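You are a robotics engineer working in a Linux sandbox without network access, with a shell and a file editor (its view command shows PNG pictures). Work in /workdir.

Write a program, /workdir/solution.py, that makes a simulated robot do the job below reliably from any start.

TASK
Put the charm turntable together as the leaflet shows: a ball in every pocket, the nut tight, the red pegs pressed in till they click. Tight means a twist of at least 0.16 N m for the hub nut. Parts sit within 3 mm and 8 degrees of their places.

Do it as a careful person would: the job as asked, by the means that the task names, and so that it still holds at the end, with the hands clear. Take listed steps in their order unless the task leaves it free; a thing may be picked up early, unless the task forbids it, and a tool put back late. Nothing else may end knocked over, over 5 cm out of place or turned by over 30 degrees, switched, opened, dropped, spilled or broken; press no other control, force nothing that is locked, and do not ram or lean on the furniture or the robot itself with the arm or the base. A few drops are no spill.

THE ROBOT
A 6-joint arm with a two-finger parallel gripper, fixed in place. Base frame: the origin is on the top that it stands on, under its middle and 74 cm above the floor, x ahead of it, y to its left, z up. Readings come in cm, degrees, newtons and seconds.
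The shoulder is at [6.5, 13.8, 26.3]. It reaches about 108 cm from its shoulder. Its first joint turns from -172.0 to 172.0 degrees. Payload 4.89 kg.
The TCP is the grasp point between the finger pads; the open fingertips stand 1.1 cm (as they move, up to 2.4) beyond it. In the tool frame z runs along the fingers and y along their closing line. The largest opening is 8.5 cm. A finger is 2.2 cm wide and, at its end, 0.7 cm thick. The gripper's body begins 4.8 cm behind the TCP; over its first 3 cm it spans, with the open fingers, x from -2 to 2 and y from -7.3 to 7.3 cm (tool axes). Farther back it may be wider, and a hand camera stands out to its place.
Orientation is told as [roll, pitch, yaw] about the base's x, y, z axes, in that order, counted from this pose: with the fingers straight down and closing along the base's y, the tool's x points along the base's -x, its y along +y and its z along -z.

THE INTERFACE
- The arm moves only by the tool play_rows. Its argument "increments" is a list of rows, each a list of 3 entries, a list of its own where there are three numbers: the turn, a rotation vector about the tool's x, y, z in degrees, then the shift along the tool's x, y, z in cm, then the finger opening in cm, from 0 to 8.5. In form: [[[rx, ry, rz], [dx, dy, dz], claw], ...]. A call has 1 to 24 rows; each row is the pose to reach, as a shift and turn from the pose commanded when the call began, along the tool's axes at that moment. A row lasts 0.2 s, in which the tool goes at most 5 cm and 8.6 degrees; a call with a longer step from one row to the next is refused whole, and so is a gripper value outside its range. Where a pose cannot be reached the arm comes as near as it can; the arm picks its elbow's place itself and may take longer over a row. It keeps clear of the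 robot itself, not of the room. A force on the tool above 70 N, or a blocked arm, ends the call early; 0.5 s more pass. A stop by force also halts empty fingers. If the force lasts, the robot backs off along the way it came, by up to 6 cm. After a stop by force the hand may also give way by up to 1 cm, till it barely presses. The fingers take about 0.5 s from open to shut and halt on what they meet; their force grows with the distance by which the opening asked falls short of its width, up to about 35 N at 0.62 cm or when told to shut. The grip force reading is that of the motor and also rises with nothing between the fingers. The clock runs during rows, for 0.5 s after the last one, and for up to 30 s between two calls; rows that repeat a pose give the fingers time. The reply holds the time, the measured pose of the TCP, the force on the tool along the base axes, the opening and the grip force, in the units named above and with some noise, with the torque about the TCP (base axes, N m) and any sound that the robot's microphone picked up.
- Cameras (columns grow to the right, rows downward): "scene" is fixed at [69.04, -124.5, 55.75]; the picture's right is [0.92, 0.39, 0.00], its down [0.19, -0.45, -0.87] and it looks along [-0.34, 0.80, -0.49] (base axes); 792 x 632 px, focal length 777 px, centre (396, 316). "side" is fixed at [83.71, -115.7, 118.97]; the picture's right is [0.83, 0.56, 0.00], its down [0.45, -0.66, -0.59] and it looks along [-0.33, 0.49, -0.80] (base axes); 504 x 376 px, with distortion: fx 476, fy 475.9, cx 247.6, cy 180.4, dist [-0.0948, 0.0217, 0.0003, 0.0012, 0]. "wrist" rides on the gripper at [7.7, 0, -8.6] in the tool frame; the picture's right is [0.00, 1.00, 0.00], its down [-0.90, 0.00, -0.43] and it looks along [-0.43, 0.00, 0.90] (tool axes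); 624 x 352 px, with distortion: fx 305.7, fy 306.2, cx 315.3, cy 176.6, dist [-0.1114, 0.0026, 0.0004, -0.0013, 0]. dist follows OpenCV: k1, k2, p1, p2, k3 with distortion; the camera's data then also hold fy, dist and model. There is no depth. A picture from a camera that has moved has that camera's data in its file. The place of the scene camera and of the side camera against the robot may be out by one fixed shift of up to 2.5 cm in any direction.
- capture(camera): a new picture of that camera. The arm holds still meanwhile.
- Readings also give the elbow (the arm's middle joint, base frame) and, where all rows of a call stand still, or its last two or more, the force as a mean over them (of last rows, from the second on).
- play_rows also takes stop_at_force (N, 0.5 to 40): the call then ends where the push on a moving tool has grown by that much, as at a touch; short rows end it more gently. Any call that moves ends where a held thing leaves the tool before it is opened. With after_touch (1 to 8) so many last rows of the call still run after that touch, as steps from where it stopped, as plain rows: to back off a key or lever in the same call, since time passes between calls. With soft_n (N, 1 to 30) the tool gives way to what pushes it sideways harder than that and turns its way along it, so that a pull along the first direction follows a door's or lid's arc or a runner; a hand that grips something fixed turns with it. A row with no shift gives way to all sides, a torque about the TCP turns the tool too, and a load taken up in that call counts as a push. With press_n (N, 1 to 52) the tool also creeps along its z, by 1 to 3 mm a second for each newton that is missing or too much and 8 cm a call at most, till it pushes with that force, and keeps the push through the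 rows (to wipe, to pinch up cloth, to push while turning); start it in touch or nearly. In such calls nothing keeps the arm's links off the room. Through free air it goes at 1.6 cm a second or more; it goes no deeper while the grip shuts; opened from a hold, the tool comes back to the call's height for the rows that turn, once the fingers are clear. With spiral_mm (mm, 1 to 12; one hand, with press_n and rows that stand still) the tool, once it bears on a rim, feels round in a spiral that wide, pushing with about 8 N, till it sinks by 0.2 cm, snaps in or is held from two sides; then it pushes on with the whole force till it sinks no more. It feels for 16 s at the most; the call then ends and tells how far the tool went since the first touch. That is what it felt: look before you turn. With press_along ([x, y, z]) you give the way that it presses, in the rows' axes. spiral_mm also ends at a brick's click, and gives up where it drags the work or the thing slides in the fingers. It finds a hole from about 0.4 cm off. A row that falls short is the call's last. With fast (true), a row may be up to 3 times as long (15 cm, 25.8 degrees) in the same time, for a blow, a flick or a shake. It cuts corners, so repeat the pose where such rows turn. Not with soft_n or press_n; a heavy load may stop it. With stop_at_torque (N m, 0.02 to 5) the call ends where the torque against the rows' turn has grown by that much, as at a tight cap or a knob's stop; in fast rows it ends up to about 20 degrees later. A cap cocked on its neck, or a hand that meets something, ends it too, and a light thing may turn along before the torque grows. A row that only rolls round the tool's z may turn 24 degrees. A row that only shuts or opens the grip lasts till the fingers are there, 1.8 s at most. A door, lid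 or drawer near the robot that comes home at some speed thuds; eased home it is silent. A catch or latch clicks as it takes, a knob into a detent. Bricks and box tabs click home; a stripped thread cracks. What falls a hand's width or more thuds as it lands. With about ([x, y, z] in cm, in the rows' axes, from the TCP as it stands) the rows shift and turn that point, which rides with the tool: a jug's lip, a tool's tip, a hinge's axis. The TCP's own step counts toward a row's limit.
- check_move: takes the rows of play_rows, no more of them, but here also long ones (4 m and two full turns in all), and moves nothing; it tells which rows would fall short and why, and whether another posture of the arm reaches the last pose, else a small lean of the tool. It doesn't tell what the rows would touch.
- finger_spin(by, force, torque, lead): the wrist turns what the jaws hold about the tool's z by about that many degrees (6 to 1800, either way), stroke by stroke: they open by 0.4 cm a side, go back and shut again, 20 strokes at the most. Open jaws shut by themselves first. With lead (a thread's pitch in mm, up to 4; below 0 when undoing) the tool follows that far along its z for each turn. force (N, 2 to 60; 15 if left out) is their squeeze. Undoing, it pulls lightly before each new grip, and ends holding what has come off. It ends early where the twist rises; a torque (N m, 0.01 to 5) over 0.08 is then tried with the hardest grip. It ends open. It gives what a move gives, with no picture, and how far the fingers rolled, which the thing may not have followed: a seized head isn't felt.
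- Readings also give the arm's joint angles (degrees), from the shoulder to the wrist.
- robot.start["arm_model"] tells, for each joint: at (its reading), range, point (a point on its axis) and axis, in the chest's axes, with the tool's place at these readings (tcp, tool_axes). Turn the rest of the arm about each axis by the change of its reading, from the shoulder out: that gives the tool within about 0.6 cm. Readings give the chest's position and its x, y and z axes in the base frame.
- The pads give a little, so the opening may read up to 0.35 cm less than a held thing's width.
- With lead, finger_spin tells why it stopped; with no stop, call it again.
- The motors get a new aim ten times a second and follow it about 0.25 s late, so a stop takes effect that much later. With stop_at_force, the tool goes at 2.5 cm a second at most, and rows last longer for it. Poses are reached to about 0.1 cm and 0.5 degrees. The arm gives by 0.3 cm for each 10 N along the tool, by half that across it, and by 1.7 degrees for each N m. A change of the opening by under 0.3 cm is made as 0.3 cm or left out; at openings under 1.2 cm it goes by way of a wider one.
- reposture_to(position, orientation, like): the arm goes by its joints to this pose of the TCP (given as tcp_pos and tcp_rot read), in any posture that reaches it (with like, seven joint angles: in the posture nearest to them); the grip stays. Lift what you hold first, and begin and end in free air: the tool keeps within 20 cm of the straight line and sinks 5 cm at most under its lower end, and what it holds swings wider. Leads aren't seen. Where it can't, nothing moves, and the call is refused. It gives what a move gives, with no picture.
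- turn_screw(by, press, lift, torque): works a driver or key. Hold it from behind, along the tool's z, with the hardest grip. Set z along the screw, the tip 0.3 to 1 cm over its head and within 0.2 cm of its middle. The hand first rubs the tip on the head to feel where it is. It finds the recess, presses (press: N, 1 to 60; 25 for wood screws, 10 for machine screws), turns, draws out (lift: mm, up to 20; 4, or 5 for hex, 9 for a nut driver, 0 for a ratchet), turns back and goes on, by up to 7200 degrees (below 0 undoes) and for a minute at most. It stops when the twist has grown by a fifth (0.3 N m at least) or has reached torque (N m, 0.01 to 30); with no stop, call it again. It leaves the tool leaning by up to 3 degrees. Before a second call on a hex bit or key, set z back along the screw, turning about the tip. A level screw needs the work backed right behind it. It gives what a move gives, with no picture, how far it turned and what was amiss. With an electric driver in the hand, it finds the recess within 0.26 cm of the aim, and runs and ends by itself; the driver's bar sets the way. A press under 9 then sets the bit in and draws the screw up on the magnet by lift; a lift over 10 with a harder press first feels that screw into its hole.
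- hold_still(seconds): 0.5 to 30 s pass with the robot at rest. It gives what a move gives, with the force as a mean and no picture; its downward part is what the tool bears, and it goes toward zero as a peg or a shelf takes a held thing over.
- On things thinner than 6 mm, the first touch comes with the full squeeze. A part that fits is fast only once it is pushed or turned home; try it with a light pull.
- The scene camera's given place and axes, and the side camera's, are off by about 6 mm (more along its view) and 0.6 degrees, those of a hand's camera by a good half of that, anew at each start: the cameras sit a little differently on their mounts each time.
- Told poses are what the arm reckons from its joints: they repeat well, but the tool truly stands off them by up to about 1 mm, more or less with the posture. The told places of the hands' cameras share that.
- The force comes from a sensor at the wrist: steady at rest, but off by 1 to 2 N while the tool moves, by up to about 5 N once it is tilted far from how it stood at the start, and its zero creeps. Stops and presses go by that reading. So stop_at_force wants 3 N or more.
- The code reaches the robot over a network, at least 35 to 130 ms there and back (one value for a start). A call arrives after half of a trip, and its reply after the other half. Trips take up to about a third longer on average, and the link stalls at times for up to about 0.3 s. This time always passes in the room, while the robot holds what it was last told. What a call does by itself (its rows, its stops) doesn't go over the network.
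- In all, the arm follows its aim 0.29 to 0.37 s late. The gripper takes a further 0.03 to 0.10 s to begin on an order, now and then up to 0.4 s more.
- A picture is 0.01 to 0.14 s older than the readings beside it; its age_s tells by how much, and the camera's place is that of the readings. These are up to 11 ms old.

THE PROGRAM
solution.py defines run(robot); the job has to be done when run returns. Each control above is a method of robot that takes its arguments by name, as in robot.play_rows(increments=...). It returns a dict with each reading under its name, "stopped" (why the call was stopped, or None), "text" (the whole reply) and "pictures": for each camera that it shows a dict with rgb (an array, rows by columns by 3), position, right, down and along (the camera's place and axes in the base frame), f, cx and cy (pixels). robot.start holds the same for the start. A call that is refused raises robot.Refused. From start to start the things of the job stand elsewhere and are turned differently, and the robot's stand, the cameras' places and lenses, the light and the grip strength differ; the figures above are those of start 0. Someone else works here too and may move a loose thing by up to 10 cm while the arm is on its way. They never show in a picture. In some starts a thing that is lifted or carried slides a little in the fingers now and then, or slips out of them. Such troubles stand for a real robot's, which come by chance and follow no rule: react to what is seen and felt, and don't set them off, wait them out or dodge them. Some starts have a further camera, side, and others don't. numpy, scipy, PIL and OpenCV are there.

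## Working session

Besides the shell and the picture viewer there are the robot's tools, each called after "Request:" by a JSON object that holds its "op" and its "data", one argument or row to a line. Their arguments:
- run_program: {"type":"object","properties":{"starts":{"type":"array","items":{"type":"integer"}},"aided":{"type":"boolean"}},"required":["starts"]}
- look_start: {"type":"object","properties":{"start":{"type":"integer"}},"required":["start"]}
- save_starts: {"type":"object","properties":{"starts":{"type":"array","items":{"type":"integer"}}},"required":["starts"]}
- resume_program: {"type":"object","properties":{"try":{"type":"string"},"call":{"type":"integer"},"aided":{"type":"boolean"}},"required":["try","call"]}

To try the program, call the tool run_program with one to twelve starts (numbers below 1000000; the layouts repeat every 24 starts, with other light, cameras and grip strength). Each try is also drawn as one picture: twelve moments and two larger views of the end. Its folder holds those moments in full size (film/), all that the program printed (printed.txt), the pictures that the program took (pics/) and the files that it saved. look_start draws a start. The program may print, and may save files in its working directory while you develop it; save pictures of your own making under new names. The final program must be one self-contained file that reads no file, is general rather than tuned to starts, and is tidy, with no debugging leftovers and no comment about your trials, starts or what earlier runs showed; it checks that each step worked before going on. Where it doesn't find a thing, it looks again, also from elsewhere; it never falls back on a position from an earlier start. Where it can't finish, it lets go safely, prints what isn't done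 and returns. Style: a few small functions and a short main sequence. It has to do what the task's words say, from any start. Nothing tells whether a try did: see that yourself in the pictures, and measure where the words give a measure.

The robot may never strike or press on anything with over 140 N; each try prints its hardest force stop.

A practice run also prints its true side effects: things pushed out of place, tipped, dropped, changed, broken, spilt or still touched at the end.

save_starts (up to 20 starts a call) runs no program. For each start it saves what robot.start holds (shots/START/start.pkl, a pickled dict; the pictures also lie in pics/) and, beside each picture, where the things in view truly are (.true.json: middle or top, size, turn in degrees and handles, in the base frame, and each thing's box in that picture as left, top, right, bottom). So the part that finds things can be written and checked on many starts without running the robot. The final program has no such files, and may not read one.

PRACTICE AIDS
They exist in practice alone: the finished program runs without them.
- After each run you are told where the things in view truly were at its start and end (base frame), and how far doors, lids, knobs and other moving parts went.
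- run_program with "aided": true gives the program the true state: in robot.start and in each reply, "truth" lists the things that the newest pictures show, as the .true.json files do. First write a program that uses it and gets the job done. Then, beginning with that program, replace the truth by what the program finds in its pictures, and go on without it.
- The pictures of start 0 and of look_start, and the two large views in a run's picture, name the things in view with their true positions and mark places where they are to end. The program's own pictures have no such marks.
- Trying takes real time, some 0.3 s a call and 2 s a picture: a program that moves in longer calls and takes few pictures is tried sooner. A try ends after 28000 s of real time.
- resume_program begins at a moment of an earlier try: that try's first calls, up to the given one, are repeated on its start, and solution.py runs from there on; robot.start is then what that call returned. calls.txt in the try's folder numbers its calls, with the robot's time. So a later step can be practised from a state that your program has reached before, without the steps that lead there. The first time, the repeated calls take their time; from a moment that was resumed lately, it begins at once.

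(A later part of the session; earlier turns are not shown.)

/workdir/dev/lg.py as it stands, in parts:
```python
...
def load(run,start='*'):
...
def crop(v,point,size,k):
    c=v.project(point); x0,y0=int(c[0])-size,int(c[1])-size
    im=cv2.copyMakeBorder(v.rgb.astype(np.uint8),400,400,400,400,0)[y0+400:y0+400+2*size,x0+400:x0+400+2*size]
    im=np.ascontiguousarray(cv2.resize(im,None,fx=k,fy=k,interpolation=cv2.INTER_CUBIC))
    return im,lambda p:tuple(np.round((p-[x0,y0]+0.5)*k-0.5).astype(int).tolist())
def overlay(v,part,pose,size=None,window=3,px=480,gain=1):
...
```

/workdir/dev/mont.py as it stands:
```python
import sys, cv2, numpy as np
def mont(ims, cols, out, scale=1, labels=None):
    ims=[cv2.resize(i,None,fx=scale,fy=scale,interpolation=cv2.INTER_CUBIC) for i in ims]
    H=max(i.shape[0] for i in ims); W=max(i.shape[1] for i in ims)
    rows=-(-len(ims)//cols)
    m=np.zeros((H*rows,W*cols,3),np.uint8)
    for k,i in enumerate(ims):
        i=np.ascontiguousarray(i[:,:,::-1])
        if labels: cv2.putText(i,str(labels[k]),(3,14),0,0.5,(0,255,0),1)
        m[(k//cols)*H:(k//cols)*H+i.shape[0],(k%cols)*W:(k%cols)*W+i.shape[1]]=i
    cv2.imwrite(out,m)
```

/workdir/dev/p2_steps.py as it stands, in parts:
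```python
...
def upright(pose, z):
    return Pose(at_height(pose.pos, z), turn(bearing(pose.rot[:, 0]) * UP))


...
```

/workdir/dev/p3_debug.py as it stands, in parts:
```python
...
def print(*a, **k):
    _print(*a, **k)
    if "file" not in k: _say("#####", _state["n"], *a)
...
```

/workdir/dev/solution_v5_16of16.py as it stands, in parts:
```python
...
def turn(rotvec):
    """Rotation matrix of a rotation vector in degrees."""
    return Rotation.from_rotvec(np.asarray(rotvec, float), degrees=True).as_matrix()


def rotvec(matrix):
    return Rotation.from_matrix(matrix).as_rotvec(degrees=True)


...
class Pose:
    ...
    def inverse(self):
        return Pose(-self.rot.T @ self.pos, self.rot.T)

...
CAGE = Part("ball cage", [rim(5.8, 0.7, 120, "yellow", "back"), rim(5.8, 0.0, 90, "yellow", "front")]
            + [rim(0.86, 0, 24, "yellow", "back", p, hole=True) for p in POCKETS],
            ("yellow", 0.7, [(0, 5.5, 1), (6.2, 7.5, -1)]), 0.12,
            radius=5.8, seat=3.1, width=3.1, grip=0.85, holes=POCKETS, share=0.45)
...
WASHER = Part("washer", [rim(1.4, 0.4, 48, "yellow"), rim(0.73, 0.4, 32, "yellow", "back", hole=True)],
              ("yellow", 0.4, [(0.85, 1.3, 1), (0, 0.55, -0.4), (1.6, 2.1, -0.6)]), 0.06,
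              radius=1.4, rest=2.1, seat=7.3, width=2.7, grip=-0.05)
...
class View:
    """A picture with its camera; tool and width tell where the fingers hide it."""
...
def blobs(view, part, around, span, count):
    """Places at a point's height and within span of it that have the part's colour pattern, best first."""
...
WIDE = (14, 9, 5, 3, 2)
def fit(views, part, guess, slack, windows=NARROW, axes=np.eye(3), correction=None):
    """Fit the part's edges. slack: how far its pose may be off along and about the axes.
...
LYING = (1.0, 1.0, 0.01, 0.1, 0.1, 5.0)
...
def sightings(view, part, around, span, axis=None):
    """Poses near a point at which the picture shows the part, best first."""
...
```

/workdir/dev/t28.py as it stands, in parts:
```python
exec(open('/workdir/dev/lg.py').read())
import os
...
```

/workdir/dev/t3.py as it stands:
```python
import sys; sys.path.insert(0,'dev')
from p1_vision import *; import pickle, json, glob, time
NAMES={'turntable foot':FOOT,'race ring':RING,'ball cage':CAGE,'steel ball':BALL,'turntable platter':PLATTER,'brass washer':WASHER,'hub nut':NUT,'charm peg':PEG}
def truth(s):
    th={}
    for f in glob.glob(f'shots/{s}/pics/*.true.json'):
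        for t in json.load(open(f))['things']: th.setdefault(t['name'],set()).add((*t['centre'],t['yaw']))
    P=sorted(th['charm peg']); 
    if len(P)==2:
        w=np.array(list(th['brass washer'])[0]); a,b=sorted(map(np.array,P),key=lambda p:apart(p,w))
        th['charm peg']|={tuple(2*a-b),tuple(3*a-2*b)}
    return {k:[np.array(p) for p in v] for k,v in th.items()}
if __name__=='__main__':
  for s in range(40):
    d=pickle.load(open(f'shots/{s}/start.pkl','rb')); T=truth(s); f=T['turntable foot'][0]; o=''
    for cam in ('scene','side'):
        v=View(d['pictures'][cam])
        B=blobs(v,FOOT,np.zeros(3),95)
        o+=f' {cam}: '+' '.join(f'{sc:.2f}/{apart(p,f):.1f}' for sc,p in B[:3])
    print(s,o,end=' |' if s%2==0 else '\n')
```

Request:
{"op": "run_program", "data": {
  "starts": [136,137,138,139,140,141,142,143,155,220,294,369],
  "aided": false
}}

```text
start 136: the program ran to its end; ended at 931 s after 461 calls; force stops 0; side effects: none; picture: runs/049_start136/film.png
truly, at the start (base frame, cm): turntable foot middle [25.7, -48.9, 4.6], turned 76.0 degrees; race ring middle [22.3, -68.6, 1.2], turned 98.0 degrees; ball cage middle [42.8, -59.3, 0.8], turned 89.0 degrees; steel ball middle [42.9, -30.5, 1.9], turned 101.0 degrees; steel ball middle [42.1, -26.3, 1.9], turned 101.0 degrees; steel ball middle [41.3, -22.2, 1.9], turned 101.0 degrees; steel ball middle [40.5, -18.1, 1.9], turned 101.0 degrees; steel ball middle [38.7, -31.2, 1.9], turned 101.0 degrees; steel ball middle [38.0, -27.1, 1.9], turned 101.0 degrees; steel ball middle [37.2, -23.0, 1.9], turned 101.0 degrees; steel ball middle [36.4, -18.9, 1.9], turned 101.0 degrees; turntable platter middle [22.1, -22.4, 1.3], turned 79.0 degrees; brass washer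 middle [23.7, -80.7, 2.3], turned 79.0 degrees; hub nut middle [44.7, -41.6, 0.9], turned 112.0 degrees; charm peg middle [44.8, -84.7, 2.9], turned 79.0 degrees; charm peg middle [39.9, -83.7, 2.9], turned 79.0 degrees
truly, at the end (base frame, cm): turntable foot middle [25.7, -48.9, 4.6], turned 76.0 degrees; race ring middle [25.6, -49.0, 2.9], turned 105.0 degrees; ball cage middle [25.8, -49.0, 3.9], turned 75.0 degrees; turntable platter middle [25.7, -49.0, 6.0], turned 76.0 degrees; brass washer middle [25.7, -49.0, 7.5], turned 76.0 degrees; hub nut middle [25.7, -48.9, 8.7], turned 161.0 degrees; charm peg middle [21.0, -51.9, 7.0], turned 30.0 degrees; charm peg middle [30.5, -46.0, 7.0], turned 33.0 degrees; charm peg middle [22.8, -44.2, 7.0], turned 75.0 degrees; charm peg middle [28.7, -53.8, 7.0], turned 84.0 degrees; turntable leaflet middle [-0.1, -52.6, 13.3], turned 91.0 degrees; ring rest middle [22.3, -68.6, 0.5], turned 98.0 degrees; ball block middle [39.2, -25.0, 0.7], turned 101.0 degrees; peg block middle [33.5, -82.5, 1.3], turned 79.0 degrees

start 137: the program ran to its end; ended at 972 s after 476 calls; force stops 0; side effects: none; picture: runs/049_start137/film.png
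truly, at the start (base frame, cm): turntable foot middle [30.0, -50.7, 4.6], turned 89.0 degrees; race ring middle [13.0, -63.6, 1.2], turned 105.0 degrees; ball cage middle [30.3, -67.0, 0.8], turned 102.0 degrees; steel ball middle [45.5, -31.1, 1.9], turned 97.0 degrees; steel ball middle [45.0, -26.9, 1.9], turned 97.0 degrees; steel ball middle [44.5, -22.7, 1.9], turned 97.0 degrees; steel ball middle [44.0, -18.5, 1.9], turned 97.0 degrees; steel ball middle [41.3, -31.6, 1.9], turned 97.0 degrees; steel ball middle [40.8, -27.4, 1.9], turned 97.0 degrees; steel ball middle [40.3, -23.2, 1.9], turned 97.0 degrees; steel ball middle [39.8, -19.0, 1.9], turned 97.0 degrees; turntable platter middle [24.2, -24.4, 1.3], turned 61.0 degrees; brass washer middle [22.6, -78.9, 2.3], turned 62.0 degrees; hub nut middle [44.9, -47.8, 0.9], turned 56.0 degrees; charm peg middle [41.6, -88.8, 2.9], turned 62.0 degrees; charm peg middle [37.2, -86.5, 2.9], turned 62.0 degrees
truly, at the end (base frame, cm): turntable foot middle [30.0, -50.7, 4.6], turned 89.0 degrees; race ring middle [29.9, -50.7, 2.9], turned 122.0 degrees; ball cage middle [29.9, -50.7, 3.9], turned 105.0 degrees; steel ball middle [32.2, -46.9, 3.9], turned 63.0 degrees; steel ball middle [27.7, -54.4, 3.9], turned 57.0 degrees; steel ball middle [33.8, -52.8, 3.9], turned 98.0 degrees; steel ball middle [31.0, -54.9, 3.9], turned 62.0 degrees; steel ball middle [34.2, -49.6, 3.9], turned 146.0 degrees; steel ball middle [28.8, -46.5, 3.9], turned 73.0 degrees; steel ball middle [26.1, -48.5, 3.9], turned 96.0 degrees; steel ball middle [25.7, -51.8, 3.9], turned 5.0 degrees; turntable platter middle [30.0, -50.7, 6.0], turned 61.0 degrees; brass washer middle [30.0, -50.6, 7.5], turned 78.0 degrees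; hub nut middle [30.0, -50.7, 8.7], turned -142.0 degrees; charm peg middle [31.5, -56.1, 7.0], turned 61.0 degrees; charm peg middle [28.5, -45.3, 7.0], turned 58.0 degrees

start 138: the program ran to its end; ended at 1004 s after 491 calls; force stops 0; side effects: none; picture: runs/049_start138/film.png
truly, at the start (base frame, cm): turntable foot middle [23.9, -49.1, 4.6], turned 79.0 degrees; race ring middle [19.6, -66.3, 1.2], turned 92.0 degrees; ball cage middle [40.5, -68.0, 0.8], turned 111.0 degrees; steel ball middle [40.5, -31.4, 1.9], turned 69.0 degrees; steel ball middle [42.0, -27.5, 1.9], turned 69.0 degrees; steel ball middle [43.5, -23.6, 1.9], turned 69.0 degrees; steel ball middle [45.0, -19.6, 1.9], turned 69.0 degrees; steel ball middle [36.6, -29.9, 1.9], turned 69.0 degrees; steel ball middle [38.1, -26.0, 1.9], turned 69.0 degrees; steel ball middle [39.6, -22.0, 1.9], turned 69.0 degrees; steel ball middle [41.1, -18.1, 1.9], turned 69.0 degrees; turntable platter middle [23.5, -22.7, 1.3], turned 97.0 degrees; brass washer middle [6.4, -81.7, 2.3], turned 92.0 degrees; hub nut middle [40.9, -55.2, 0.9], turned 58.0 degrees; charm peg middle [27.9, -80.8, 2.9], turned 92.0 degrees; charm peg middle [22.9, -81.0, 2.9], turned 92.0 degrees
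truly, at the end (base frame, cm): turntable foot middle [31.2, -48.4, 4.6], turned 80.0 degrees; race ring middle [31.2, -48.5, 2.9], turned 107.0 degrees; ball cage middle [31.3, -48.4, 3.9], turned 107.0 degrees; steel ball middle [35.5, -47.1, 3.9], turned 115.0 degrees; steel ball middle [29.2, -52.3, 3.9], turned 26.0 degrees; steel ball middle [30.0, -44.1, 3.9], turned 33.0 degrees; steel ball middle [35.1, -50.4, 3.9], turned 54.0 degrees; steel ball middle [33.4, -44.5, 3.9], turned 42.0 degrees; steel ball middle [27.4, -46.3, 3.9], turned 72.0 degrees; steel ball middle [32.6, -52.5, 3.9], turned 44.0 degrees; steel ball middle [27.1, -49.7, 3.9], turned -22.0 degrees; turntable platter middle [31.2, -48.4, 6.0], turned 101.0 degrees; brass washer middle [31.2, -48.4, 7.5], turned 128.0 degrees; hub nut middle [31.2, -48.4, 8.7], turned -92.0 degrees; charm peg middle [35.9, -51.6, 7.0], turned 117.0 degrees; charm peg middle [34.4, -43.8, 7.0], turned 82.0 degrees
foot: the turntable could not be measured

start 139: the program ran to its end; ended at 1047 s after 504 calls; force stops 0; side effects: none; picture: runs/049_start139/film.png
truly, at the start (base frame, cm): turntable foot middle [27.1, -49.2, 4.6], turned 100.0 degrees; race ring middle [19.4, -68.4, 1.2], turned 85.0 degrees; ball cage middle [37.7, -68.0, 0.8], turned 106.0 degrees; steel ball middle [41.0, -30.4, 1.9], turned 103.0 degrees; steel ball middle [40.0, -26.3, 1.9], turned 103.0 degrees; steel ball middle [39.1, -22.2, 1.9], turned 103.0 degrees; steel ball middle [38.2, -18.1, 1.9], turned 103.0 degrees; steel ball middle [36.9, -31.3, 1.9], turned 103.0 degrees; steel ball middle [35.9, -27.2, 1.9], turned 103.0 degrees; steel ball middle [35.0, -23.1, 1.9], turned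 103.0 degrees; steel ball middle [34.1, -19.0, 1.9], turned 103.0 degrees; turntable platter middle [20.4, -26.0, 1.3], turned 92.0 degrees; brass washer middle [23.1, -79.7, 2.3], turned 71.0 degrees; hub nut middle [42.4, -40.5, 0.9], turned 118.0 degrees; charm peg middle [43.4, -86.8, 2.9], turned 71.0 degrees; charm peg middle [38.7, -85.2, 2.9], turned 71.0 degrees
truly, at the end (base frame, cm): turntable foot middle [27.1, -49.2, 4.6], turned 100.0 degrees; race ring middle [27.1, -49.2, 2.9], turned 97.0 degrees; ball cage middle [27.1, -49.3, 3.9], turned 99.0 degrees; steel ball middle [26.4, -44.9, 3.9], turned 72.0 degrees; steel ball middle [30.7, -51.8, 3.9], turned 94.0 degrees; steel ball middle [27.8, -53.6, 3.9], turned 87.0 degrees; steel ball middle [31.4, -48.6, 3.9], turned 148.0 degrees; steel ball middle [24.6, -52.8, 3.9], turned 62.0 degrees; turntable platter middle [27.1, -49.2, 6.0], turned 96.0 degrees; brass washer middle [27.1, -49.2, 7.5], turned 74.0 degrees; hub nut middle [27.1, -49.2, 8.7], turned 176.0 degrees; charm peg middle [23.6, -53.5, 7.0], turned 43.0 degrees; charm peg middle [22.8, -45.7, 7.1], turned 89.0 degrees; charm peg middle [31.5, -52.8, 7.0], turned 87.0 degrees; charm peg middle [30.7, -44.8, 7.0], turned 51.0 degrees; ring rest middle [19.4, -68.3, 0.5], turned 85.0 degrees
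peg: the peg has slid in the fingers

start 140: the program ran to its end; ended at 1228 s after 589 calls; force stops 0; side effects: none; picture: runs/049_start140/film.png
truly, at the start (base frame, cm): turntable foot middle [24.1, -46.9, 4.6], turned 86.0 degrees; race ring middle [19.7, -64.1, 1.2], turned 97.0 degrees; ball cage middle [41.2, -69.0, 0.8], turned 85.0 degrees; steel ball middle [41.3, -33.0, 1.9], turned 76.0 degrees; steel ball middle [42.4, -28.9, 1.9], turned 76.0 degrees; steel ball middle [43.4, -24.9, 1.9], turned 76.0 degrees; steel ball middle [44.5, -20.8, 1.9], turned 76.0 degrees; steel ball middle [37.3, -32.0, 1.9], turned 76.0 degrees; steel ball middle [38.3, -27.9, 1.9], turned 76.0 degrees; steel ball middle [39.3, -23.8, 1.9], turned 76.0 degrees; steel ball middle [40.4, -19.8, 1.9], turned 76.0 degrees; turntable platter middle [20.4, -25.4, 1.3], turned 83.0 degrees; brass washer middle [16.3, -83.0, 2.3], turned 90.0 degrees; hub nut middle [38.8, -52.7, 0.9], turned 114.0 degrees; charm peg middle [37.8, -83.2, 2.9], turned 90.0 degrees; charm peg middle [32.8, -83.2, 2.9], turned 90.0 degrees
truly, at the end (base frame, cm): turntable foot middle [24.1, -46.9, 4.6], turned 86.0 degrees; race ring middle [24.1, -46.9, 2.9], turned 103.0 degrees; ball cage middle [24.2, -46.9, 3.9], turned 74.0 degrees; steel ball middle [25.4, -42.7, 3.9], turned 57.0 degrees; steel ball middle [19.9, -45.7, 3.9], turned 90.0 degrees; steel ball middle [23.0, -51.1, 3.9], turned 56.0 degrees; steel ball middle [28.4, -48.0, 3.9], turned 93.0 degrees; steel ball middle [28.0, -44.8, 3.9], turned 10.0 degrees; steel ball middle [22.0, -43.0, 3.9], turned 52.0 degrees; steel ball middle [26.4, -50.7, 3.9], turned 34.0 degrees; steel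 ball middle [20.4, -49.1, 3.9], turned 0.0 degrees; turntable platter middle [24.2, -46.9, 6.0], turned 88.0 degrees; brass washer middle [24.1, -46.9, 7.5], turned 101.0 degrees; hub nut middle [24.1, -46.9, 8.7], turned -52.0 degrees; charm peg middle [28.3, -43.1, 7.0], turned 56.0 degrees; charm peg middle [20.3, -42.8, 7.0], turned 97.0 degrees
ball cage: the ball cage is not in the fingers
ball cage: the ball cage is not in the fingers
ball cage: the ball cage is not in the fingers
hub nut: the hub nut has slid in the fingers
hub nut: the hub nut has slid in the fingers

start 141: the program ran to its end; ended at 977 s after 531 calls; force stops 0; side effects: none; picture: runs/049_start141/film.png
truly, at the start (base frame, cm): turntable foot middle [23.5, -48.3, 4.6], turned 127.0 degrees; race ring middle [21.8, -66.7, 1.2], turned 97.0 degrees; ball cage middle [41.9, -65.0, 0.8], turned 84.0 degrees; steel ball middle [42.6, -32.3, 1.9], turned 74.0 degrees; steel ball middle [43.7, -28.3, 1.9], turned 74.0 degrees; steel ball middle [44.9, -24.2, 1.9], turned 74.0 degrees; steel ball middle [46.1, -20.2, 1.9], turned 74.0 degrees; steel ball middle [38.5, -31.1, 1.9], turned 74.0 degrees; steel ball middle [39.7, -27.1, 1.9], turned 74.0 degrees; steel ball middle [40.9, -23.1, 1.9], turned 74.0 degrees; steel ball middle [42.0, -19.0, 1.9], turned 74.0 degrees; turntable platter middle [21.6, -22.6, 1.3], turned 115.0 degrees; brass washer middle [25.0, -82.1, 2.3], turned 86.0 degrees; hub nut middle [37.3, -51.3, 0.9], turned 104.0 degrees; charm peg middle [46.5, -83.6, 2.9], turned 86.0 degrees; charm peg middle [41.5, -83.2, 2.9], turned 86.0 degrees
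truly, at the end (base frame, cm): turntable foot middle [21.2, -38.8, 4.6], turned 126.0 degrees; race ring middle [21.2, -38.9, 2.9], turned 99.0 degrees; ball cage middle [21.3, -38.8, 3.9], turned 70.0 degrees; steel ball middle [25.2, -37.0, 3.9], turned 6.0 degrees; steel ball middle [17.3, -40.6, 3.9], turned -7.0 degrees; steel ball middle [23.1, -42.8, 3.9], turned 35.0 degrees; turntable platter middle [21.3, -38.9, 6.0], turned 113.0 degrees; brass washer middle [25.0, -82.1, 2.3], turned 86.0 degrees; hub nut middle [37.3, -51.3, 0.9], turned 104.0 degrees; charm peg middle [46.5, -83.6, 2.9], turned 86.0 degrees; charm peg middle [41.5, -83.2, 2.9], turned 86.0 degrees; charm peg middle [36.5, -82.9, 2.9], turned 86.0 degrees; charm peg middle [31.5, -82.5, 2.9], turned 86.0 degrees; ball block middle [42.4, -25.6, 0.7], turned 74.0 degrees; turntable leaflet middle [-4.2, -60.9, 13.3], turned 86.0 degrees; ring rest middle [21.9, -66.6, 0.5], turned 97.0 degrees
foot: the turntable could not be measured
washer: the washer was not found
Not done: washer, hub nut, peg

start 142: the program ran to its end; ended at 963 s after 449 calls; force stops 0; side effects: none; picture: runs/049_start142/film.png
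truly, at the start (base frame, cm): turntable foot middle [25.5, -49.0, 4.6], turned 81.0 degrees; race ring middle [15.7, -67.6, 1.2], turned 86.0 degrees; ball cage middle [35.8, -66.7, 0.8], turned 98.0 degrees; steel ball middle [44.8, -31.4, 1.9], turned 100.0 degrees; steel ball middle [44.1, -27.3, 1.9], turned 100.0 degrees; steel ball middle [43.4, -23.1, 1.9], turned 100.0 degrees; steel ball middle [42.6, -19.0, 1.9], turned 100.0 degrees; steel ball middle [40.7, -32.1, 1.9], turned 100.0 degrees; steel ball middle [39.9, -28.0, 1.9], turned 100.0 degrees; steel ball middle [39.2, -23.8, 1.9], turned 100.0 degrees; steel ball middle [38.5, -19.7, 1.9], turned 100.0 degrees; turntable platter middle [22.3, -27.4, 1.3], turned 120.0 degrees; brass washer middle [10.4, -80.5, 2.3], turned 86.0 degrees; hub nut middle [42.5, -39.8, 0.9], turned 114.0 degrees; charm peg middle [31.8, -82.2, 2.9], turned 86.0 degrees; charm peg middle [26.8, -81.8, 2.9], turned 86.0 degrees
truly, at the end (base frame, cm): turntable foot middle [25.5, -49.0, 4.6], turned 81.0 degrees; race ring middle [25.4, -49.0, 2.9], turned 97.0 degrees; ball cage middle [25.5, -49.0, 3.9], turned 91.0 degrees; steel ball middle [25.4, -44.6, 3.9], turned 77.0 degrees; steel ball middle [21.2, -49.1, 3.9], turned 142.0 degrees; turntable platter middle [25.4, -49.0, 6.0], turned 120.0 degrees; brass washer middle [25.4, -48.9, 7.5], turned 101.0 degrees; hub nut middle [25.5, -49.0, 8.7], turned 171.0 degrees; charm peg middle [24.0, -54.4, 7.0], turned 83.0 degrees; charm peg middle [30.9, -50.4, 7.0], turned 131.0 degrees; charm peg middle [26.9, -43.5, 7.0], turned 94.0 degrees; charm peg middle [20.0, -47.5, 7.0], turned 134.0 degrees; ring rest middle [15.7, -67.7, 0.5], turned 86.0 degrees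; turntable leaflet middle [-8.0, -57.1, 13.3], turned 90.0 degrees; ball block middle [41.4, -25.7, 0.7], turned 99.0 degrees; peg block middle [20.3, -81.3, 1.3], turned 86.0 degrees

start 143: the program ran to its end; ended at 959 s after 483 calls; force stops 0; side effects: none; picture: runs/049_start143/film.png
truly, at the start (base frame, cm): turntable foot middle [23.3, -44.9, 4.6], turned 88.0 degrees; race ring middle [16.3, -63.9, 1.2], turned 93.0 degrees; ball cage middle [32.3, -68.0, 0.8], turned 84.0 degrees; steel ball middle [45.7, -32.6, 1.9], turned 104.0 degrees; steel ball middle [44.6, -28.5, 1.9], turned 104.0 degrees; steel ball middle [43.6, -24.5, 1.9], turned 104.0 degrees; steel ball middle [42.5, -20.4, 1.9], turned 104.0 degrees; steel ball middle [41.6, -33.7, 1.9], turned 104.0 degrees; steel ball middle [40.6, -29.6, 1.9], turned 104.0 degrees; steel ball middle [39.5, -25.5, 1.9], turned 104.0 degrees; steel ball middle [38.5, -21.5, 1.9], turned 104.0 degrees; turntable platter middle [25.4, -23.0, 1.3], turned 84.0 degrees; brass washer middle [18.8, -79.7, 2.3], turned 81.0 degrees; hub nut middle [39.1, -48.4, 0.9], turned 64.0 degrees; charm peg middle [40.1, -82.9, 2.9], turned 81.0 degrees; charm peg middle [35.1, -82.1, 2.9], turned 81.0 degrees
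truly, at the end (base frame, cm): turntable foot middle [23.3, -44.9, 4.6], turned 88.0 degrees; race ring middle [23.2, -44.9, 2.9], turned 102.0 degrees; ball cage middle [23.3, -44.9, 3.9], turned 73.0 degrees; steel ball middle [24.6, -40.7, 3.9], turned 78.0 degrees; steel ball middle [25.4, -48.8, 3.9], turned 78.0 degrees; steel ball middle [22.0, -49.2, 3.9], turned 73.0 degrees; steel ball middle [27.5, -46.2, 3.9], turned 115.0 degrees; steel ball middle [27.1, -42.8, 3.9], turned 36.0 degrees; steel ball middle [19.1, -43.6, 3.9], turned 121.0 degrees; steel ball middle [19.4, -47.0, 3.9], turned 35.0 degrees; steel ball middle [21.2, -41.0, 3.9], turned 71.0 degrees; turntable platter middle [23.2, -44.9, 6.0], turned 76.0 degrees; brass washer middle [23.2, -44.9, 7.5], turned 81.0 degrees; hub nut middle [23.3, -44.9, 8.7], turned 121.0 degrees; charm peg middle [28.0, -42.0, 7.0], turned 35.0 degrees; charm peg middle [20.3, -40.1, 7.0], turned 82.0 degrees

start 155: the program ran to its end; ended at 1003 s after 479 calls; force stops 0; side effects: none; picture: runs/049_start155/film.png
truly, at the start (base frame, cm): turntable foot middle [28.3, 40.9, 4.6], turned -136.0 degrees; race ring middle [48.9, 45.2, 1.2], turned -142.0 degrees; ball cage middle [32.5, 58.9, 0.8], turned -136.0 degrees; steel ball middle [7.8, 40.9, 1.9], turned -112.0 degrees; steel ball middle [6.3, 37.0, 1.9], turned -112.0 degrees; steel ball middle [4.7, 33.1, 1.9], turned -112.0 degrees; steel ball middle [3.2, 29.2, 1.9], turned -112.0 degrees; steel ball middle [11.7, 39.3, 1.9], turned -112.0 degrees; steel ball middle [10.2, 35.4, 1.9], turned -112.0 degrees; steel ball middle [8.6, 31.5, 1.9], turned -112.0 degrees; steel ball middle [7.1, 27.6, 1.9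], turned -112.0 degrees; turntable platter middle [17.5, 16.2, 1.3], turned -126.0 degrees; brass washer middle [51.3, 58.6, 2.3], turned -162.0 degrees; hub nut middle [23.4, 52.0, 0.9], turned -113.0 degrees; charm peg middle [44.8, 79.1, 2.9], turned -162.0 degrees; charm peg middle [46.3, 74.3, 2.9], turned -162.0 degrees
truly, at the end (base frame, cm): turntable foot middle [28.3, 40.9, 4.6], turned -136.0 degrees; race ring middle [28.3, 40.9, 2.9], turned -131.0 degrees; ball cage middle [28.2, 41.0, 3.9], turned -147.0 degrees; steel ball middle [24.6, 38.6, 3.9], turned -134.0 degrees; steel ball middle [24.0, 41.9, 3.9], turned -170.0 degrees; steel ball middle [27.3, 36.7, 3.9], turned -128.0 degrees; steel ball middle [32.5, 40.0, 3.9], turned -168.0 degrees; steel ball middle [31.9, 43.3, 3.9], turned -130.0 degrees; steel ball middle [25.9, 44.6, 3.9], turned -73.0 degrees; steel ball middle [29.2, 45.3, 3.9], turned -116.0 degrees; steel ball middle [30.6, 37.2, 3.9], turned -73.0 degrees; turntable platter middle [28.3, 40.9, 6.0], turned -96.0 degrees; brass washer middle [28.3, 40.9, 7.5], turned -158.0 degrees; hub nut middle [28.3, 40.9, 8.7], turned 76.0 degrees; charm peg middle [31.8, 36.5, 7.0], turned 116.0 degrees; charm peg middle [23.9, 37.4, 7.0], turned -169.0 degrees
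ball: the arm did not get through

start 220: the program ran to its end; ended at 994 s after 477 calls; force stops 0; side effects: none; picture: runs/049_start220/film.png
truly, at the start (base frame, cm): turntable foot middle [27.4, -48.0, 4.6], turned 88.0 degrees; race ring middle [17.3, -65.1, 1.2], turned 80.0 degrees; ball cage middle [38.6, -64.7, 0.8], turned 91.0 degrees; steel ball middle [45.9, -31.0, 1.9], turned 107.0 degrees; steel ball middle [44.7, -26.9, 1.9], turned 107.0 degrees; steel ball middle [43.5, -22.9, 1.9], turned 107.0 degrees; steel ball middle [42.3, -18.9, 1.9], turned 107.0 degrees; steel ball middle [41.9, -32.2, 1.9], turned 107.0 degrees; steel ball middle [40.7, -28.1, 1.9], turned 107.0 degrees; steel ball middle [39.5, -24.1, 1.9], turned 107.0 degrees; steel ball middle [38.3, -20.1, 1.9], turned 107.0 degrees; turntable platter middle [21.7, -27.4, 1.3], turned 64.0 degrees; brass washer middle [14.9, -82.5, 2.3], turned 102.0 degrees; hub nut middle [41.9, -43.3, 0.9], turned 54.0 degrees; charm peg middle [36.0, -78.1, 2.9], turned 102.0 degrees; charm peg middle [31.1, -79.1, 2.9], turned 102.0 degrees
truly, at the end (base frame, cm): turntable foot middle [27.4, -48.0, 4.6], turned 88.0 degrees; race ring middle [27.4, -47.9, 2.9], turned 95.0 degrees; ball cage middle [27.5, -48.0, 3.9], turned 78.0 degrees; turntable platter middle [27.4, -47.9, 6.0], turned 69.0 degrees; brass washer middle [27.4, -47.9, 7.5], turned 120.0 degrees; hub nut middle [27.4, -48.0, 8.7], turned -146.0 degrees; charm peg middle [22.3, -50.2, 7.0], turned 49.0 degrees; charm peg middle [29.7, -53.1, 7.0], turned 107.0 degrees; charm peg middle [32.6, -45.7, 7.0], turned 56.0 degrees; charm peg middle [25.2, -42.7, 7.0], turned 107.0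 degrees; ring rest middle [17.3, -65.1, 0.5], turned 80.0 degrees; turntable leaflet middle [-6.6, -55.1, 13.3], turned 85.0 degrees; ball block middle [42.1, -25.5, 0.7], turned 106.0 degrees; peg block middle [24.7, -80.4, 1.3], turned 102.0 degrees

start 294: the program ran to its end; ended at 1118 s after 516 calls; force stops 0; side effects: none; picture: runs/049_start294/film.png
truly, at the start (base frame, cm): turntable foot middle [24.7, -48.8, 4.6], turned 105.0 degrees; race ring middle [13.9, -67.4, 1.2], turned 101.0 degrees; ball cage middle [35.4, -67.3, 0.8], turned 95.0 degrees; steel ball middle [45.0, -39.0, 1.9], turned 97.0 degrees; steel ball middle [44.5, -34.8, 1.9], turned 97.0 degrees; steel ball middle [44.0, -30.7, 1.9], turned 97.0 degrees; steel ball middle [43.5, -26.5, 1.9], turned 97.0 degrees; steel ball middle [40.8, -39.5, 1.9], turned 97.0 degrees; steel ball middle [40.3, -35.3, 1.9], turned 97.0 degrees; steel ball middle [39.8, -31.1, 1.9], turned 97.0 degrees; steel ball middle [39.3, -27.0, 1.9], turned 97.0 degrees; turntable platter middle [26.0, -24.3, 1.3], turned 90.0 degrees; brass washer middle [24.8, -80.7, 2.3], turned 81.0 degrees; hub nut middle [38.5, -47.1, 0.9], turned 83.0 degrees; charm peg middle [46.0, -84.1, 2.9], turned 81.0 degrees; charm peg middle [41.1, -83.3, 2.9], turned 81.0 degrees
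truly, at the end (base frame, cm): turntable foot middle [24.7, -48.8, 4.6], turned 105.0 degrees; race ring middle [24.6, -48.8, 2.9], turned 113.0 degrees; ball cage middle [24.7, -48.8, 3.9], turned 88.0 degrees; steel ball middle [21.8, -45.5, 3.9], turned 74.0 degrees; steel ball middle [20.3, -48.5, 3.9], turned 126.0 degrees; steel ball middle [21.5, -51.7, 3.9], turned 40.0 degrees; steel ball middle [27.7, -52.0, 3.9], turned 75.0 degrees; steel ball middle [29.1, -49.0, 3.9], turned 138.0 degrees; steel ball middle [24.9, -44.3, 3.9], turned 75.0 degrees; steel ball middle [28.0, -45.7, 3.9], turned 43.0 degrees; steel ball middle [24.6, -53.2, 3.9], turned 69.0 degrees; turntable platter middle [24.7, -48.7, 6.0], turned 80.0 degrees; brass washer middle [24.7, -48.8, 7.5], turned 73.0 degrees; hub nut middle [24.7, -48.8, 8.7], turned -118.0 degrees; charm peg middle [21.5, -44.1, 7.0], turned 73.0 degrees; charm peg middle [20.1, -51.9, 7.0], turned 35.0 degrees
peg: the peg is not in the fingers

start 369: the program ran to its end; ended at 1148 s after 540 calls; force stops 0; side effects: none; picture: runs/049_start369/film.png
truly, at the start (base frame, cm): turntable foot middle [26.3, -47.1, 4.6], turned 98.0 degrees; race ring middle [13.9, -67.8, 1.2], turned 102.0 degrees; ball cage middle [34.4, -67.2, 0.8], turned 83.0 degrees; steel ball middle [39.6, -28.7, 1.9], turned 79.0 degrees; steel ball middle [40.5, -24.6, 1.9], turned 79.0 degrees; steel ball middle [41.3, -20.5, 1.9], turned 79.0 degrees; steel ball middle [42.1, -16.4, 1.9], turned 79.0 degrees; steel ball middle [35.5, -27.9, 1.9], turned 79.0 degrees; steel ball middle [36.3, -23.8, 1.9], turned 79.0 degrees; steel ball middle [37.1, -19.7, 1.9], turned 79.0 degrees;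 steel ball middle [38.0, -15.6, 1.9], turned 79.0 degrees; turntable platter middle [21.6, -25.7, 1.3], turned 92.0 degrees; brass washer middle [10.1, -79.9, 2.3], turned 87.0 degrees; hub nut middle [40.6, -47.8, 0.9], turned 55.0 degrees; charm peg middle [31.6, -81.2, 2.9], turned 87.0 degrees; charm peg middle [26.6, -80.9, 2.9], turned 87.0 degrees
truly, at the end (base frame, cm): turntable foot middle [26.3, -47.0, 4.6], turned 98.0 degrees; race ring middle [26.3, -47.1, 2.9], turned 117.0 degrees; ball cage middle [26.3, -47.1, 3.9], turned 78.0 degrees; steel ball middle [27.2, -42.7, 3.9], turned 61.0 degrees; steel ball middle [22.0, -46.2, 3.9], turned 96.0 degrees; steel ball middle [22.7, -49.5, 3.9], turned 5.0 degrees; steel ball middle [30.6, -48.0, 3.9], turned 92.0 degrees; steel ball middle [23.9, -43.4, 3.9], turned 62.0 degrees; steel ball middle [25.5, -51.4, 3.9], turned 53.0 degrees; steel ball middle [30.0, -44.7, 3.9], turned 12.0 degrees; steel ball middle [28.8, -50.8, 3.9], turned 48.0 degrees; turntable platter middle [26.3, -47.0, 6.0], turned 98.0 degrees; brass washer middle [26.3, -47.0, 7.5], turned 105.0 degrees; hub nut middle [26.3, -47.0, 8.7], turned -146.0 degrees; charm peg middle [30.8, -50.4, 7.0], turned 72.0 degrees; charm peg middle [22.9, -51.5, 7.0], turned 70.0 degrees
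peg: the peg is not in the fingers
```

View /workdir/runs/049_start141/film.png

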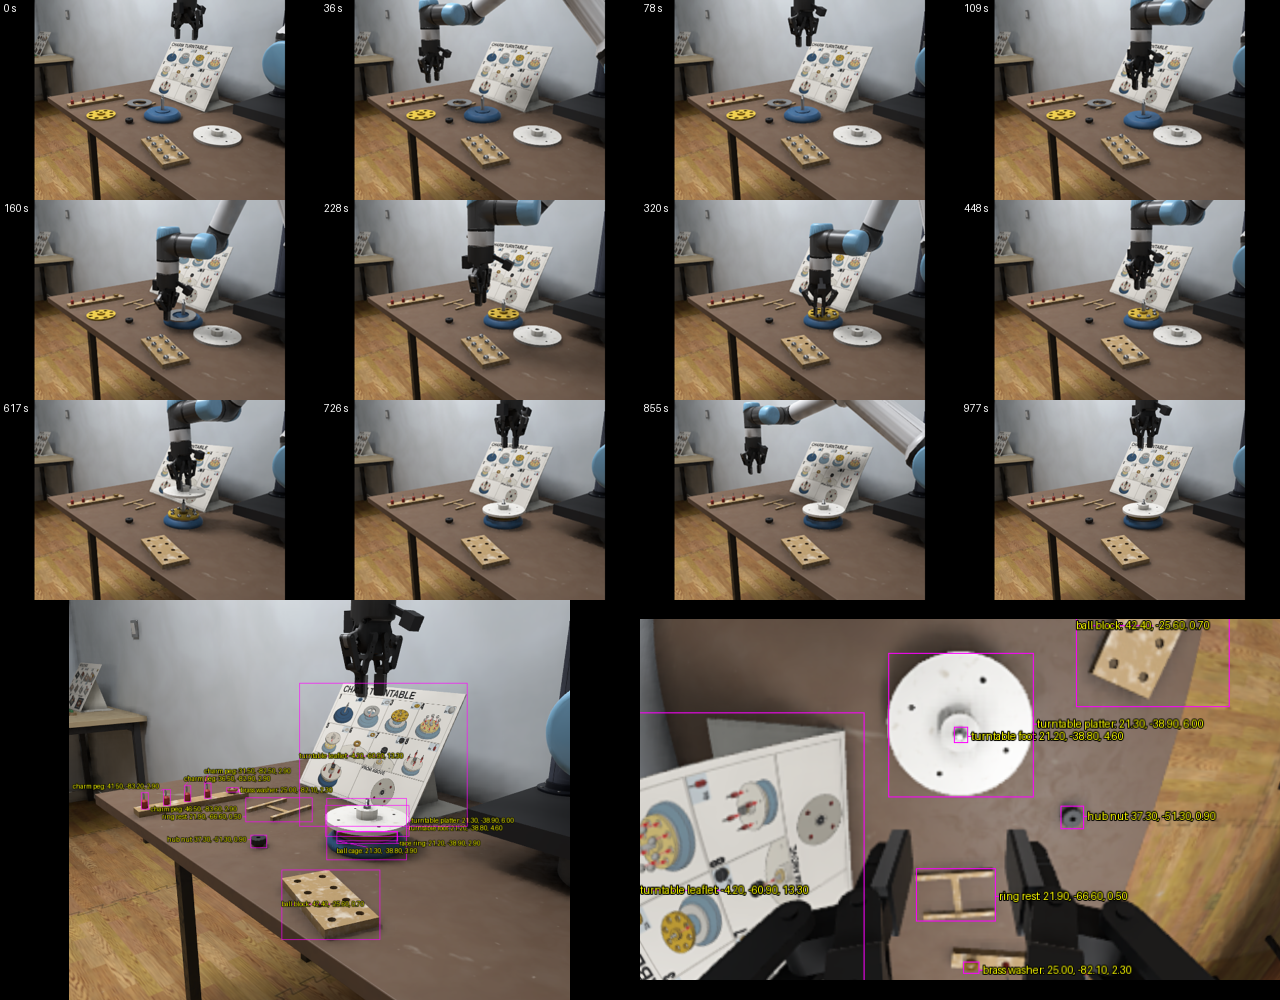

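```bash
cd /workdir && cp solution.py dev/solution_v6.py && cp dev/p1_vision.py dev/p1_v6.py && cp dev/p2_steps.py dev/p2_v6.py && cat > dev/caps.py <<'EOF'
import glob,json,os,sys
def caps(run,s):
    d=f'/workdir/runs/{int(run):03d}_start{s}'
    cs=[l.split() for l in open(d+'/calls.txt') if 'capture' in l]
    fs=sorted((f for f in glob.glob(d+'/pics/*.json') if 'true' not in f),key=lambda f:int(os.path.basename(f).split('_')[0]))
    return list(zip(cs,fs[len(fs)-len(cs):]))
if __name__=='__main__':
    for c,f in caps(sys.argv[1],sys.argv[2]):
        if int(sys.argv[3])<=int(c[0])<=int(sys.argv[4]):
            print(c[0],c[1],os.path.basename(f),[round(x,1) for x in json.load(open(f))['position']])
EOF
python3 dev/caps.py 49 141 0 75; echo ...; python3 dev/caps.py 49 141 310 540; cat runs/049_start141/pics/$(ls runs/049_start141/pics | grep json | tail -1)
```

```text
1 0.1 001_scene.json [85.0, 23.7, 38.0]
2 0.3 002_side.json [85.2, -114.3, 111.5]
4 4.0 004_wrist.json [23.5, -42.1, 38.6]
6 7.8 007_wrist.json [27.2, -37.5, 38.6]
8 11.7 009_wrist.json [22.8, -24.3, 38.6]
10 13.7 012_wrist.json [27.8, -39.4, 38.5]
12 15.8 014_wrist.json [32.9, -54.5, 38.6]
14 17.4 016_wrist.json [36.9, -65.7, 38.6]
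16 22.9 019_wrist.json [25.7, -84.7, 38.6]
18 24.9 021_wrist.json [19.8, -69.6, 38.6]
20 26.9 023_wrist.json [13.7, -54.2, 38.6]
22 28.8 026_wrist.json [7.8, -40.5, 38.6]
24 31.6 028_wrist.json [11.9, -37.7, 38.6]
26 35.8 031_wrist.json [32.0, -60.3, 23.4]
29 41.7 035_wrist.json [39.5, -57.8, 15.3]
33 50.5 040_wrist.json [34.4, -67.2, 17.7]
35 52.0 042_wrist.json [34.3, -67.2, 25.5]
38 57.8 046_wrist.json [43.3, -58.3, 20.6]
42 62.7 051_wrist.json [35.0, -55.8, 20.6]
45 67.4 054_wrist.json [49.0, -62.2, 25.5]
47 71.7 057_wrist.json [49.0, -62.3, 17.6]
50 77.7 061_wrist.json [22.7, -40.3, 38.5]
52 81.4 063_wrist.json [31.2, -47.7, 23.6]
55 88.5 067_wrist.json [15.9, -48.9, 23.6]
58 94.0 071_wrist.json [22.6, -40.3, 38.5]
60 97.9 073_wrist.json [29.0, -38.3, 23.7]
63 105.1 077_wrist.json [13.7, -39.1, 23.5]
65 108.8 080_wrist.json [21.1, -33.1, 23.6]
67 116.2 083_wrist.json [33.8, -58.4, 23.8]
70 121.8 086_wrist.json [25.8, -58.8, 15.8]
...
310 559.6 353_wrist.json [36.9, -13.3, 16.6]
317 572.4 360_wrist.json [21.0, -33.2, 23.6]
325 587.9 369_wrist.json [20.9, -33.1, 23.6]
327 589.5 371_wrist.json [21.0, -33.0, 28.6]
330 597.1 374_wrist.json [13.2, -17.2, 24.6]
333 602.6 377_wrist.json [21.1, -16.4, 17.1]
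343 618.9 388_wrist.json [21.0, -32.5, 23.2]
352 633.5 397_wrist.json [21.0, -33.2, 28.6]
354 634.8 399_wrist.json [20.9, -33.0, 28.6]
356 641.9 401_wrist.json [16.3, -74.7, 23.6]
359 647.2 404_wrist.json [24.6, -74.2, 17.0]
362 653.7 408_wrist.json [16.6, -74.9, 23.6]
365 661.5 411_wrist.json [24.6, -74.3, 17.1]
368 668.0 414_wrist.json [16.6, -74.8, 23.6]
371 675.8 417_wrist.json [24.6, -74.3, 17.1]
374 682.3 420_wrist.json [16.6, -74.9, 23.7]
377 690.1 424_wrist.json [24.6, -74.2, 17.0]
380 695.7 427_wrist.json [28.8, -30.7, 23.6]
382 697.3 429_wrist.json [20.9, -31.1, 23.6]
385 702.9 432_wrist.json [28.4, -36.9, 38.6]
387 706.7 434_wrist.json [23.6, -23.7, 38.5]
389 708.8 436_wrist.json [28.9, -38.8, 38.5]
391 710.6 438_wrist.json [34.5, -53.6, 38.6]
393 712.4 440_wrist.json [38.9, -64.8, 38.6]
395 717.9 442_wrist.json [28.2, -84.2, 38.6]
397 719.9 444_wrist.json [21.8, -69.0, 38.6]
399 721.8 446_wrist.json [15.4, -54.0, 38.6]
401 723.6 448_wrist.json [9.0, -40.4, 38.6]
403 726.4 451_wrist.json [12.9, -37.5, 38.5]
405 733.6 453_wrist.json [16.4, -74.6, 23.4]
408 738.9 456_wrist.json [24.6, -74.2, 17.1]
411 745.2 459_wrist.json [16.6, -74.8, 23.6]
414 753.0 462_wrist.json [24.5, -74.3, 17.0]
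417 759.5 465_wrist.json [16.6, -74.8, 23.7]
420 767.3 469_wrist.json [24.6, -74.3, 17.0]
423 773.9 472_wrist.json [16.6, -74.9, 23.5]
426 781.7 475_wrist.json [24.6, -74.3, 17.0]
429 787.4 478_wrist.json [28.8, -30.7, 23.5]
431 789.0 480_wrist.json [20.9, -31.1, 23.6]
434 794.6 483_wrist.json [28.3, -37.0, 38.6]
436 799.2 485_wrist.json [33.9, -19.7, 38.6]
438 801.3 487_wrist.json [40.0, -34.3, 38.6]
440 803.3 489_wrist.json [46.1, -49.0, 38.6]
442 805.2 491_wrist.json [50.5, -60.1, 38.5]
444 810.0 494_wrist.json [13.8, -88.8, 38.6]
446 812.0 496_wrist.json [7.4, -73.7, 38.6]
448 814.1 498_wrist.json [0.4, -58.2, 38.6]
450 815.5 500_wrist.json [-3.4, -50.8, 38.6]
452 818.0 502_wrist.json [13.1, -37.5, 38.6]
454 825.1 504_wrist.json [16.5, -74.7, 23.7]
457 830.5 507_wrist.json [24.5, -74.2, 17.1]
460 837.0 510_wrist.json [16.6, -74.8, 23.5]
463 844.8 513_wrist.json [24.6, -74.2, 17.1]
466 851.3 516_wrist.json [16.6, -74.8, 23.6]
469 859.1 520_wrist.json [24.6, -74.2, 17.0]
472 865.7 523_wrist.json [16.5, -74.7, 23.5]
475 873.5 526_wrist.json [24.6, -74.3, 17.1]
478 879.2 529_wrist.json [29.1, -30.7, 23.4]
480 880.8 531_wrist.json [21.0, -31.1, 23.6]
483 886.4 534_wrist.json [28.3, -36.9, 38.6]
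485 888.5 536_wrist.json [13.7, -35.6, 38.6]
487 890.8 538_wrist.json [8.3, -48.2, 38.5]
489 892.8 540_wrist.json [13.2, -62.9, 38.6]
491 894.6 542_wrist.json [17.1, -74.1, 38.6]
494 902.0 546_wrist.json [54.8, -74.8, 38.5]
496 904.1 548_wrist.json [49.0, -59.8, 38.6]
498 906.1 550_wrist.json [43.5, -44.9, 38.6]
500 908.0 552_wrist.json [38.7, -31.9, 38.6]
502 912.0 554_wrist.json [13.0, -37.5, 38.6]
504 919.2 556_wrist.json [16.4, -74.6, 23.5]
507 924.5 559_wrist.json [24.4, -74.2, 17.0]
510 930.9 562_wrist.json [16.6, -74.8, 23.6]
513 938.7 565_wrist.json [24.6, -74.3, 17.1]
516 945.1 568_wrist.json [16.6, -74.9, 23.6]
519 952.9 572_wrist.json [24.6, -74.3, 17.0]
522 959.5 575_wrist.json [16.6, -74.8, 23.6]
525 967.3 578_wrist.json [24.6, -74.3, 17.1]
528 972.9 581_wrist.json [28.8, -30.6, 23.5]
530 974.5 583_wrist.json [20.9, -31.1, 23.6]
{"position": [20.88, -31.11, 23.63], "right": [0.9986, 0.0524, 0.0047], "down": [0.0454, -0.9031, 0.4271], "along": [0.0266, -0.4263, -0.9042], "f": 305.7, "cx": 315.3, "cy": 176.6, "fy": 306.2, "dist": [-0.1114, 0.0026, 0.0004, -0.0013, 0], "model": "radial", "age_s": 0.025}
```

```bash
cd /workdir && cat > dev/off.py <<'EOF'
exec(open('/workdir/dev/lg.py').read())
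import json, os
from caps import caps
CAM=Pose(np.array([7.7,0,-8.6]),turn(rotvec(np.array([[0,1,0],[-0.9026,0,-0.4305],[-0.4305,0,0.9026]]).T)))
def pic(f):
    j=json.load(open(f)); j['rgb']=cv2.imread(f.replace('.json','.png'))[...,::-1]; return j
def vw(f,c=np.zeros(6),width=4.0):
    p=pic(f); t=View(p).told@CAM.inverse(); return View(p,c,t,width)
def calib(files,cage):
    views=[vw(f,width=4.4) for f in files]; c=np.zeros(6)
    g=sightings(views[1],CAGE,np.array([*cage,0.]),5)[0]
    pose,share=fit(views,CAGE,upright(g,0),(1,1,0.01,0.05,0.05,5),WIDE,correction=c); return c,share
EOF
cat > dev/t141.py <<'EOF'
exec(open('/workdir/dev/off.py').read())
np.set_printoptions(suppress=True,precision=2)
F={int(c[0]):f for c,f in caps(49,141)}
c,share=calib([F[k] for k in (33,35,38,42,45,47)],(41.9,-65.0)); print(c,share)
ims=[]
true=Pose(np.array([25.0,-82.1,2.1]))
for k in (356,359,362,365,368,371):
    v=vw(F[k],c)
    b=blobs(v,WASHER,true.pos,13,6); print(k,[(round(float(s),3),p) for s,p in b][:3])
    for s,p in b[:1]:
        g,_=fit([v],WASHER,Pose(p),LYING,(9,5)); g,sh=fit([v],WASHER,g,LYING,(5,3,2)); print('    ',g.pos,sh)
    print('    from truth',[(p.pos,s) for p,s in [fit([v],WASHER,true,LYING,(5,3,2))]])
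    if k<362: ims+= [crop(v,true.pos,45,5)[0],overlay(v,WASHER,g,45,px=450)]
cv2.imwrite('/workdir/dev/m.png',np.hstack(ims)[...,::-1])
EOF
python3 dev/t141.py; sed -n 30,50p dev/lg.py
```

```text
[ 0.26  0.15 -0.25 -0.37 -0.21  0.52] 0.9730941704035875
356 [(0.094, array([ 36.82, -82.95,   2.1 ])), (0.092, array([ 31.67, -82.52,   2.1 ]))]
     [ 36.48 -83.     2.1 ] 0.15873015873015872
    from truth [(array([ 24.93, -82.18,   2.1 ]), np.float64(0.20634920634920634))]
359 [(0.309, array([ 25.04, -81.89,   2.1 ])), (0.092, array([ 36.73, -82.99,   2.1 ])), (0.083, array([ 31.62, -82.48,   2.1 ]))]
     [ 25.06 -81.93   2.1 ] 1.0
    from truth [(array([ 25.06, -81.93,   2.1 ]), np.float64(1.0))]
362 [(0.092, array([ 31.66, -82.52,   2.1 ])), (0.092, array([ 36.79, -82.96,   2.1 ]))]
     [ 32.02 -82.73   2.1 ] 0.21875
    from truth [(array([ 24.88, -82.19,   2.1 ]), np.float64(0.20634920634920634))]
365 [(0.307, array([ 25.04, -81.87,   2.1 ])), (0.092, array([ 36.78, -83.01,   2.1 ])), (0.087, array([ 31.64, -82.49,   2.1 ]))]
     [ 25.07 -81.93   2.1 ] 1.0
    from truth [(array([ 25.07, -81.93,   2.1 ]), np.float64(1.0))]
368 [(0.094, array([ 36.74, -82.97,   2.1 ])), (0.091, array([ 31.63, -82.52,   2.1 ]))]
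     [ 36.74 -83.01   2.1 ] 0.1746031746031746
    from truth [(array([ 25.16, -82.17,   2.1 ]), np.float64(0.2857142857142857))]
371 [(0.305, array([ 25.05, -81.86,   2.1 ])), (0.094, array([ 36.75, -82.96,   2.1 ])), (0.088, array([ 31.64, -82.48,   2.1 ]))]
     [ 25.07 -81.91   2.1 ] 1.0
    from truth [(array([ 25.07, -81.91,   2.1 ]), np.float64(1.0))]
        eye=pose.inverse().place(v.camera.pos)
        for e in part.edges:
            for p in v.project(pose.place(e.points[e.seen_from(eye)])): cv2.circle(im,f(p),1,(0,255,0),-1)
        for p in match_edges(v,part,pose,window)[1]: cv2.circle(im,f(p),1,(255,0,255),-1)
    else: cv2.circle(im,f(v.project(c)),2,(0,255,0),-1)
    return im

from t3 import truth as _truth
NM={'turntable foot':FOOT,'race ring':RING,'ball cage':CAGE,'steel ball':BALL,'turntable platter':PLATTER,'brass washer':WASHER,'hub nut':NUT,'charm peg':PEG}
def truth(s): return _truth(s%24)
_mont=mont
def mont(ims,cols,scale=1,labels=None): _mont(ims,cols,'/workdir/dev/m.png',scale,labels)
```

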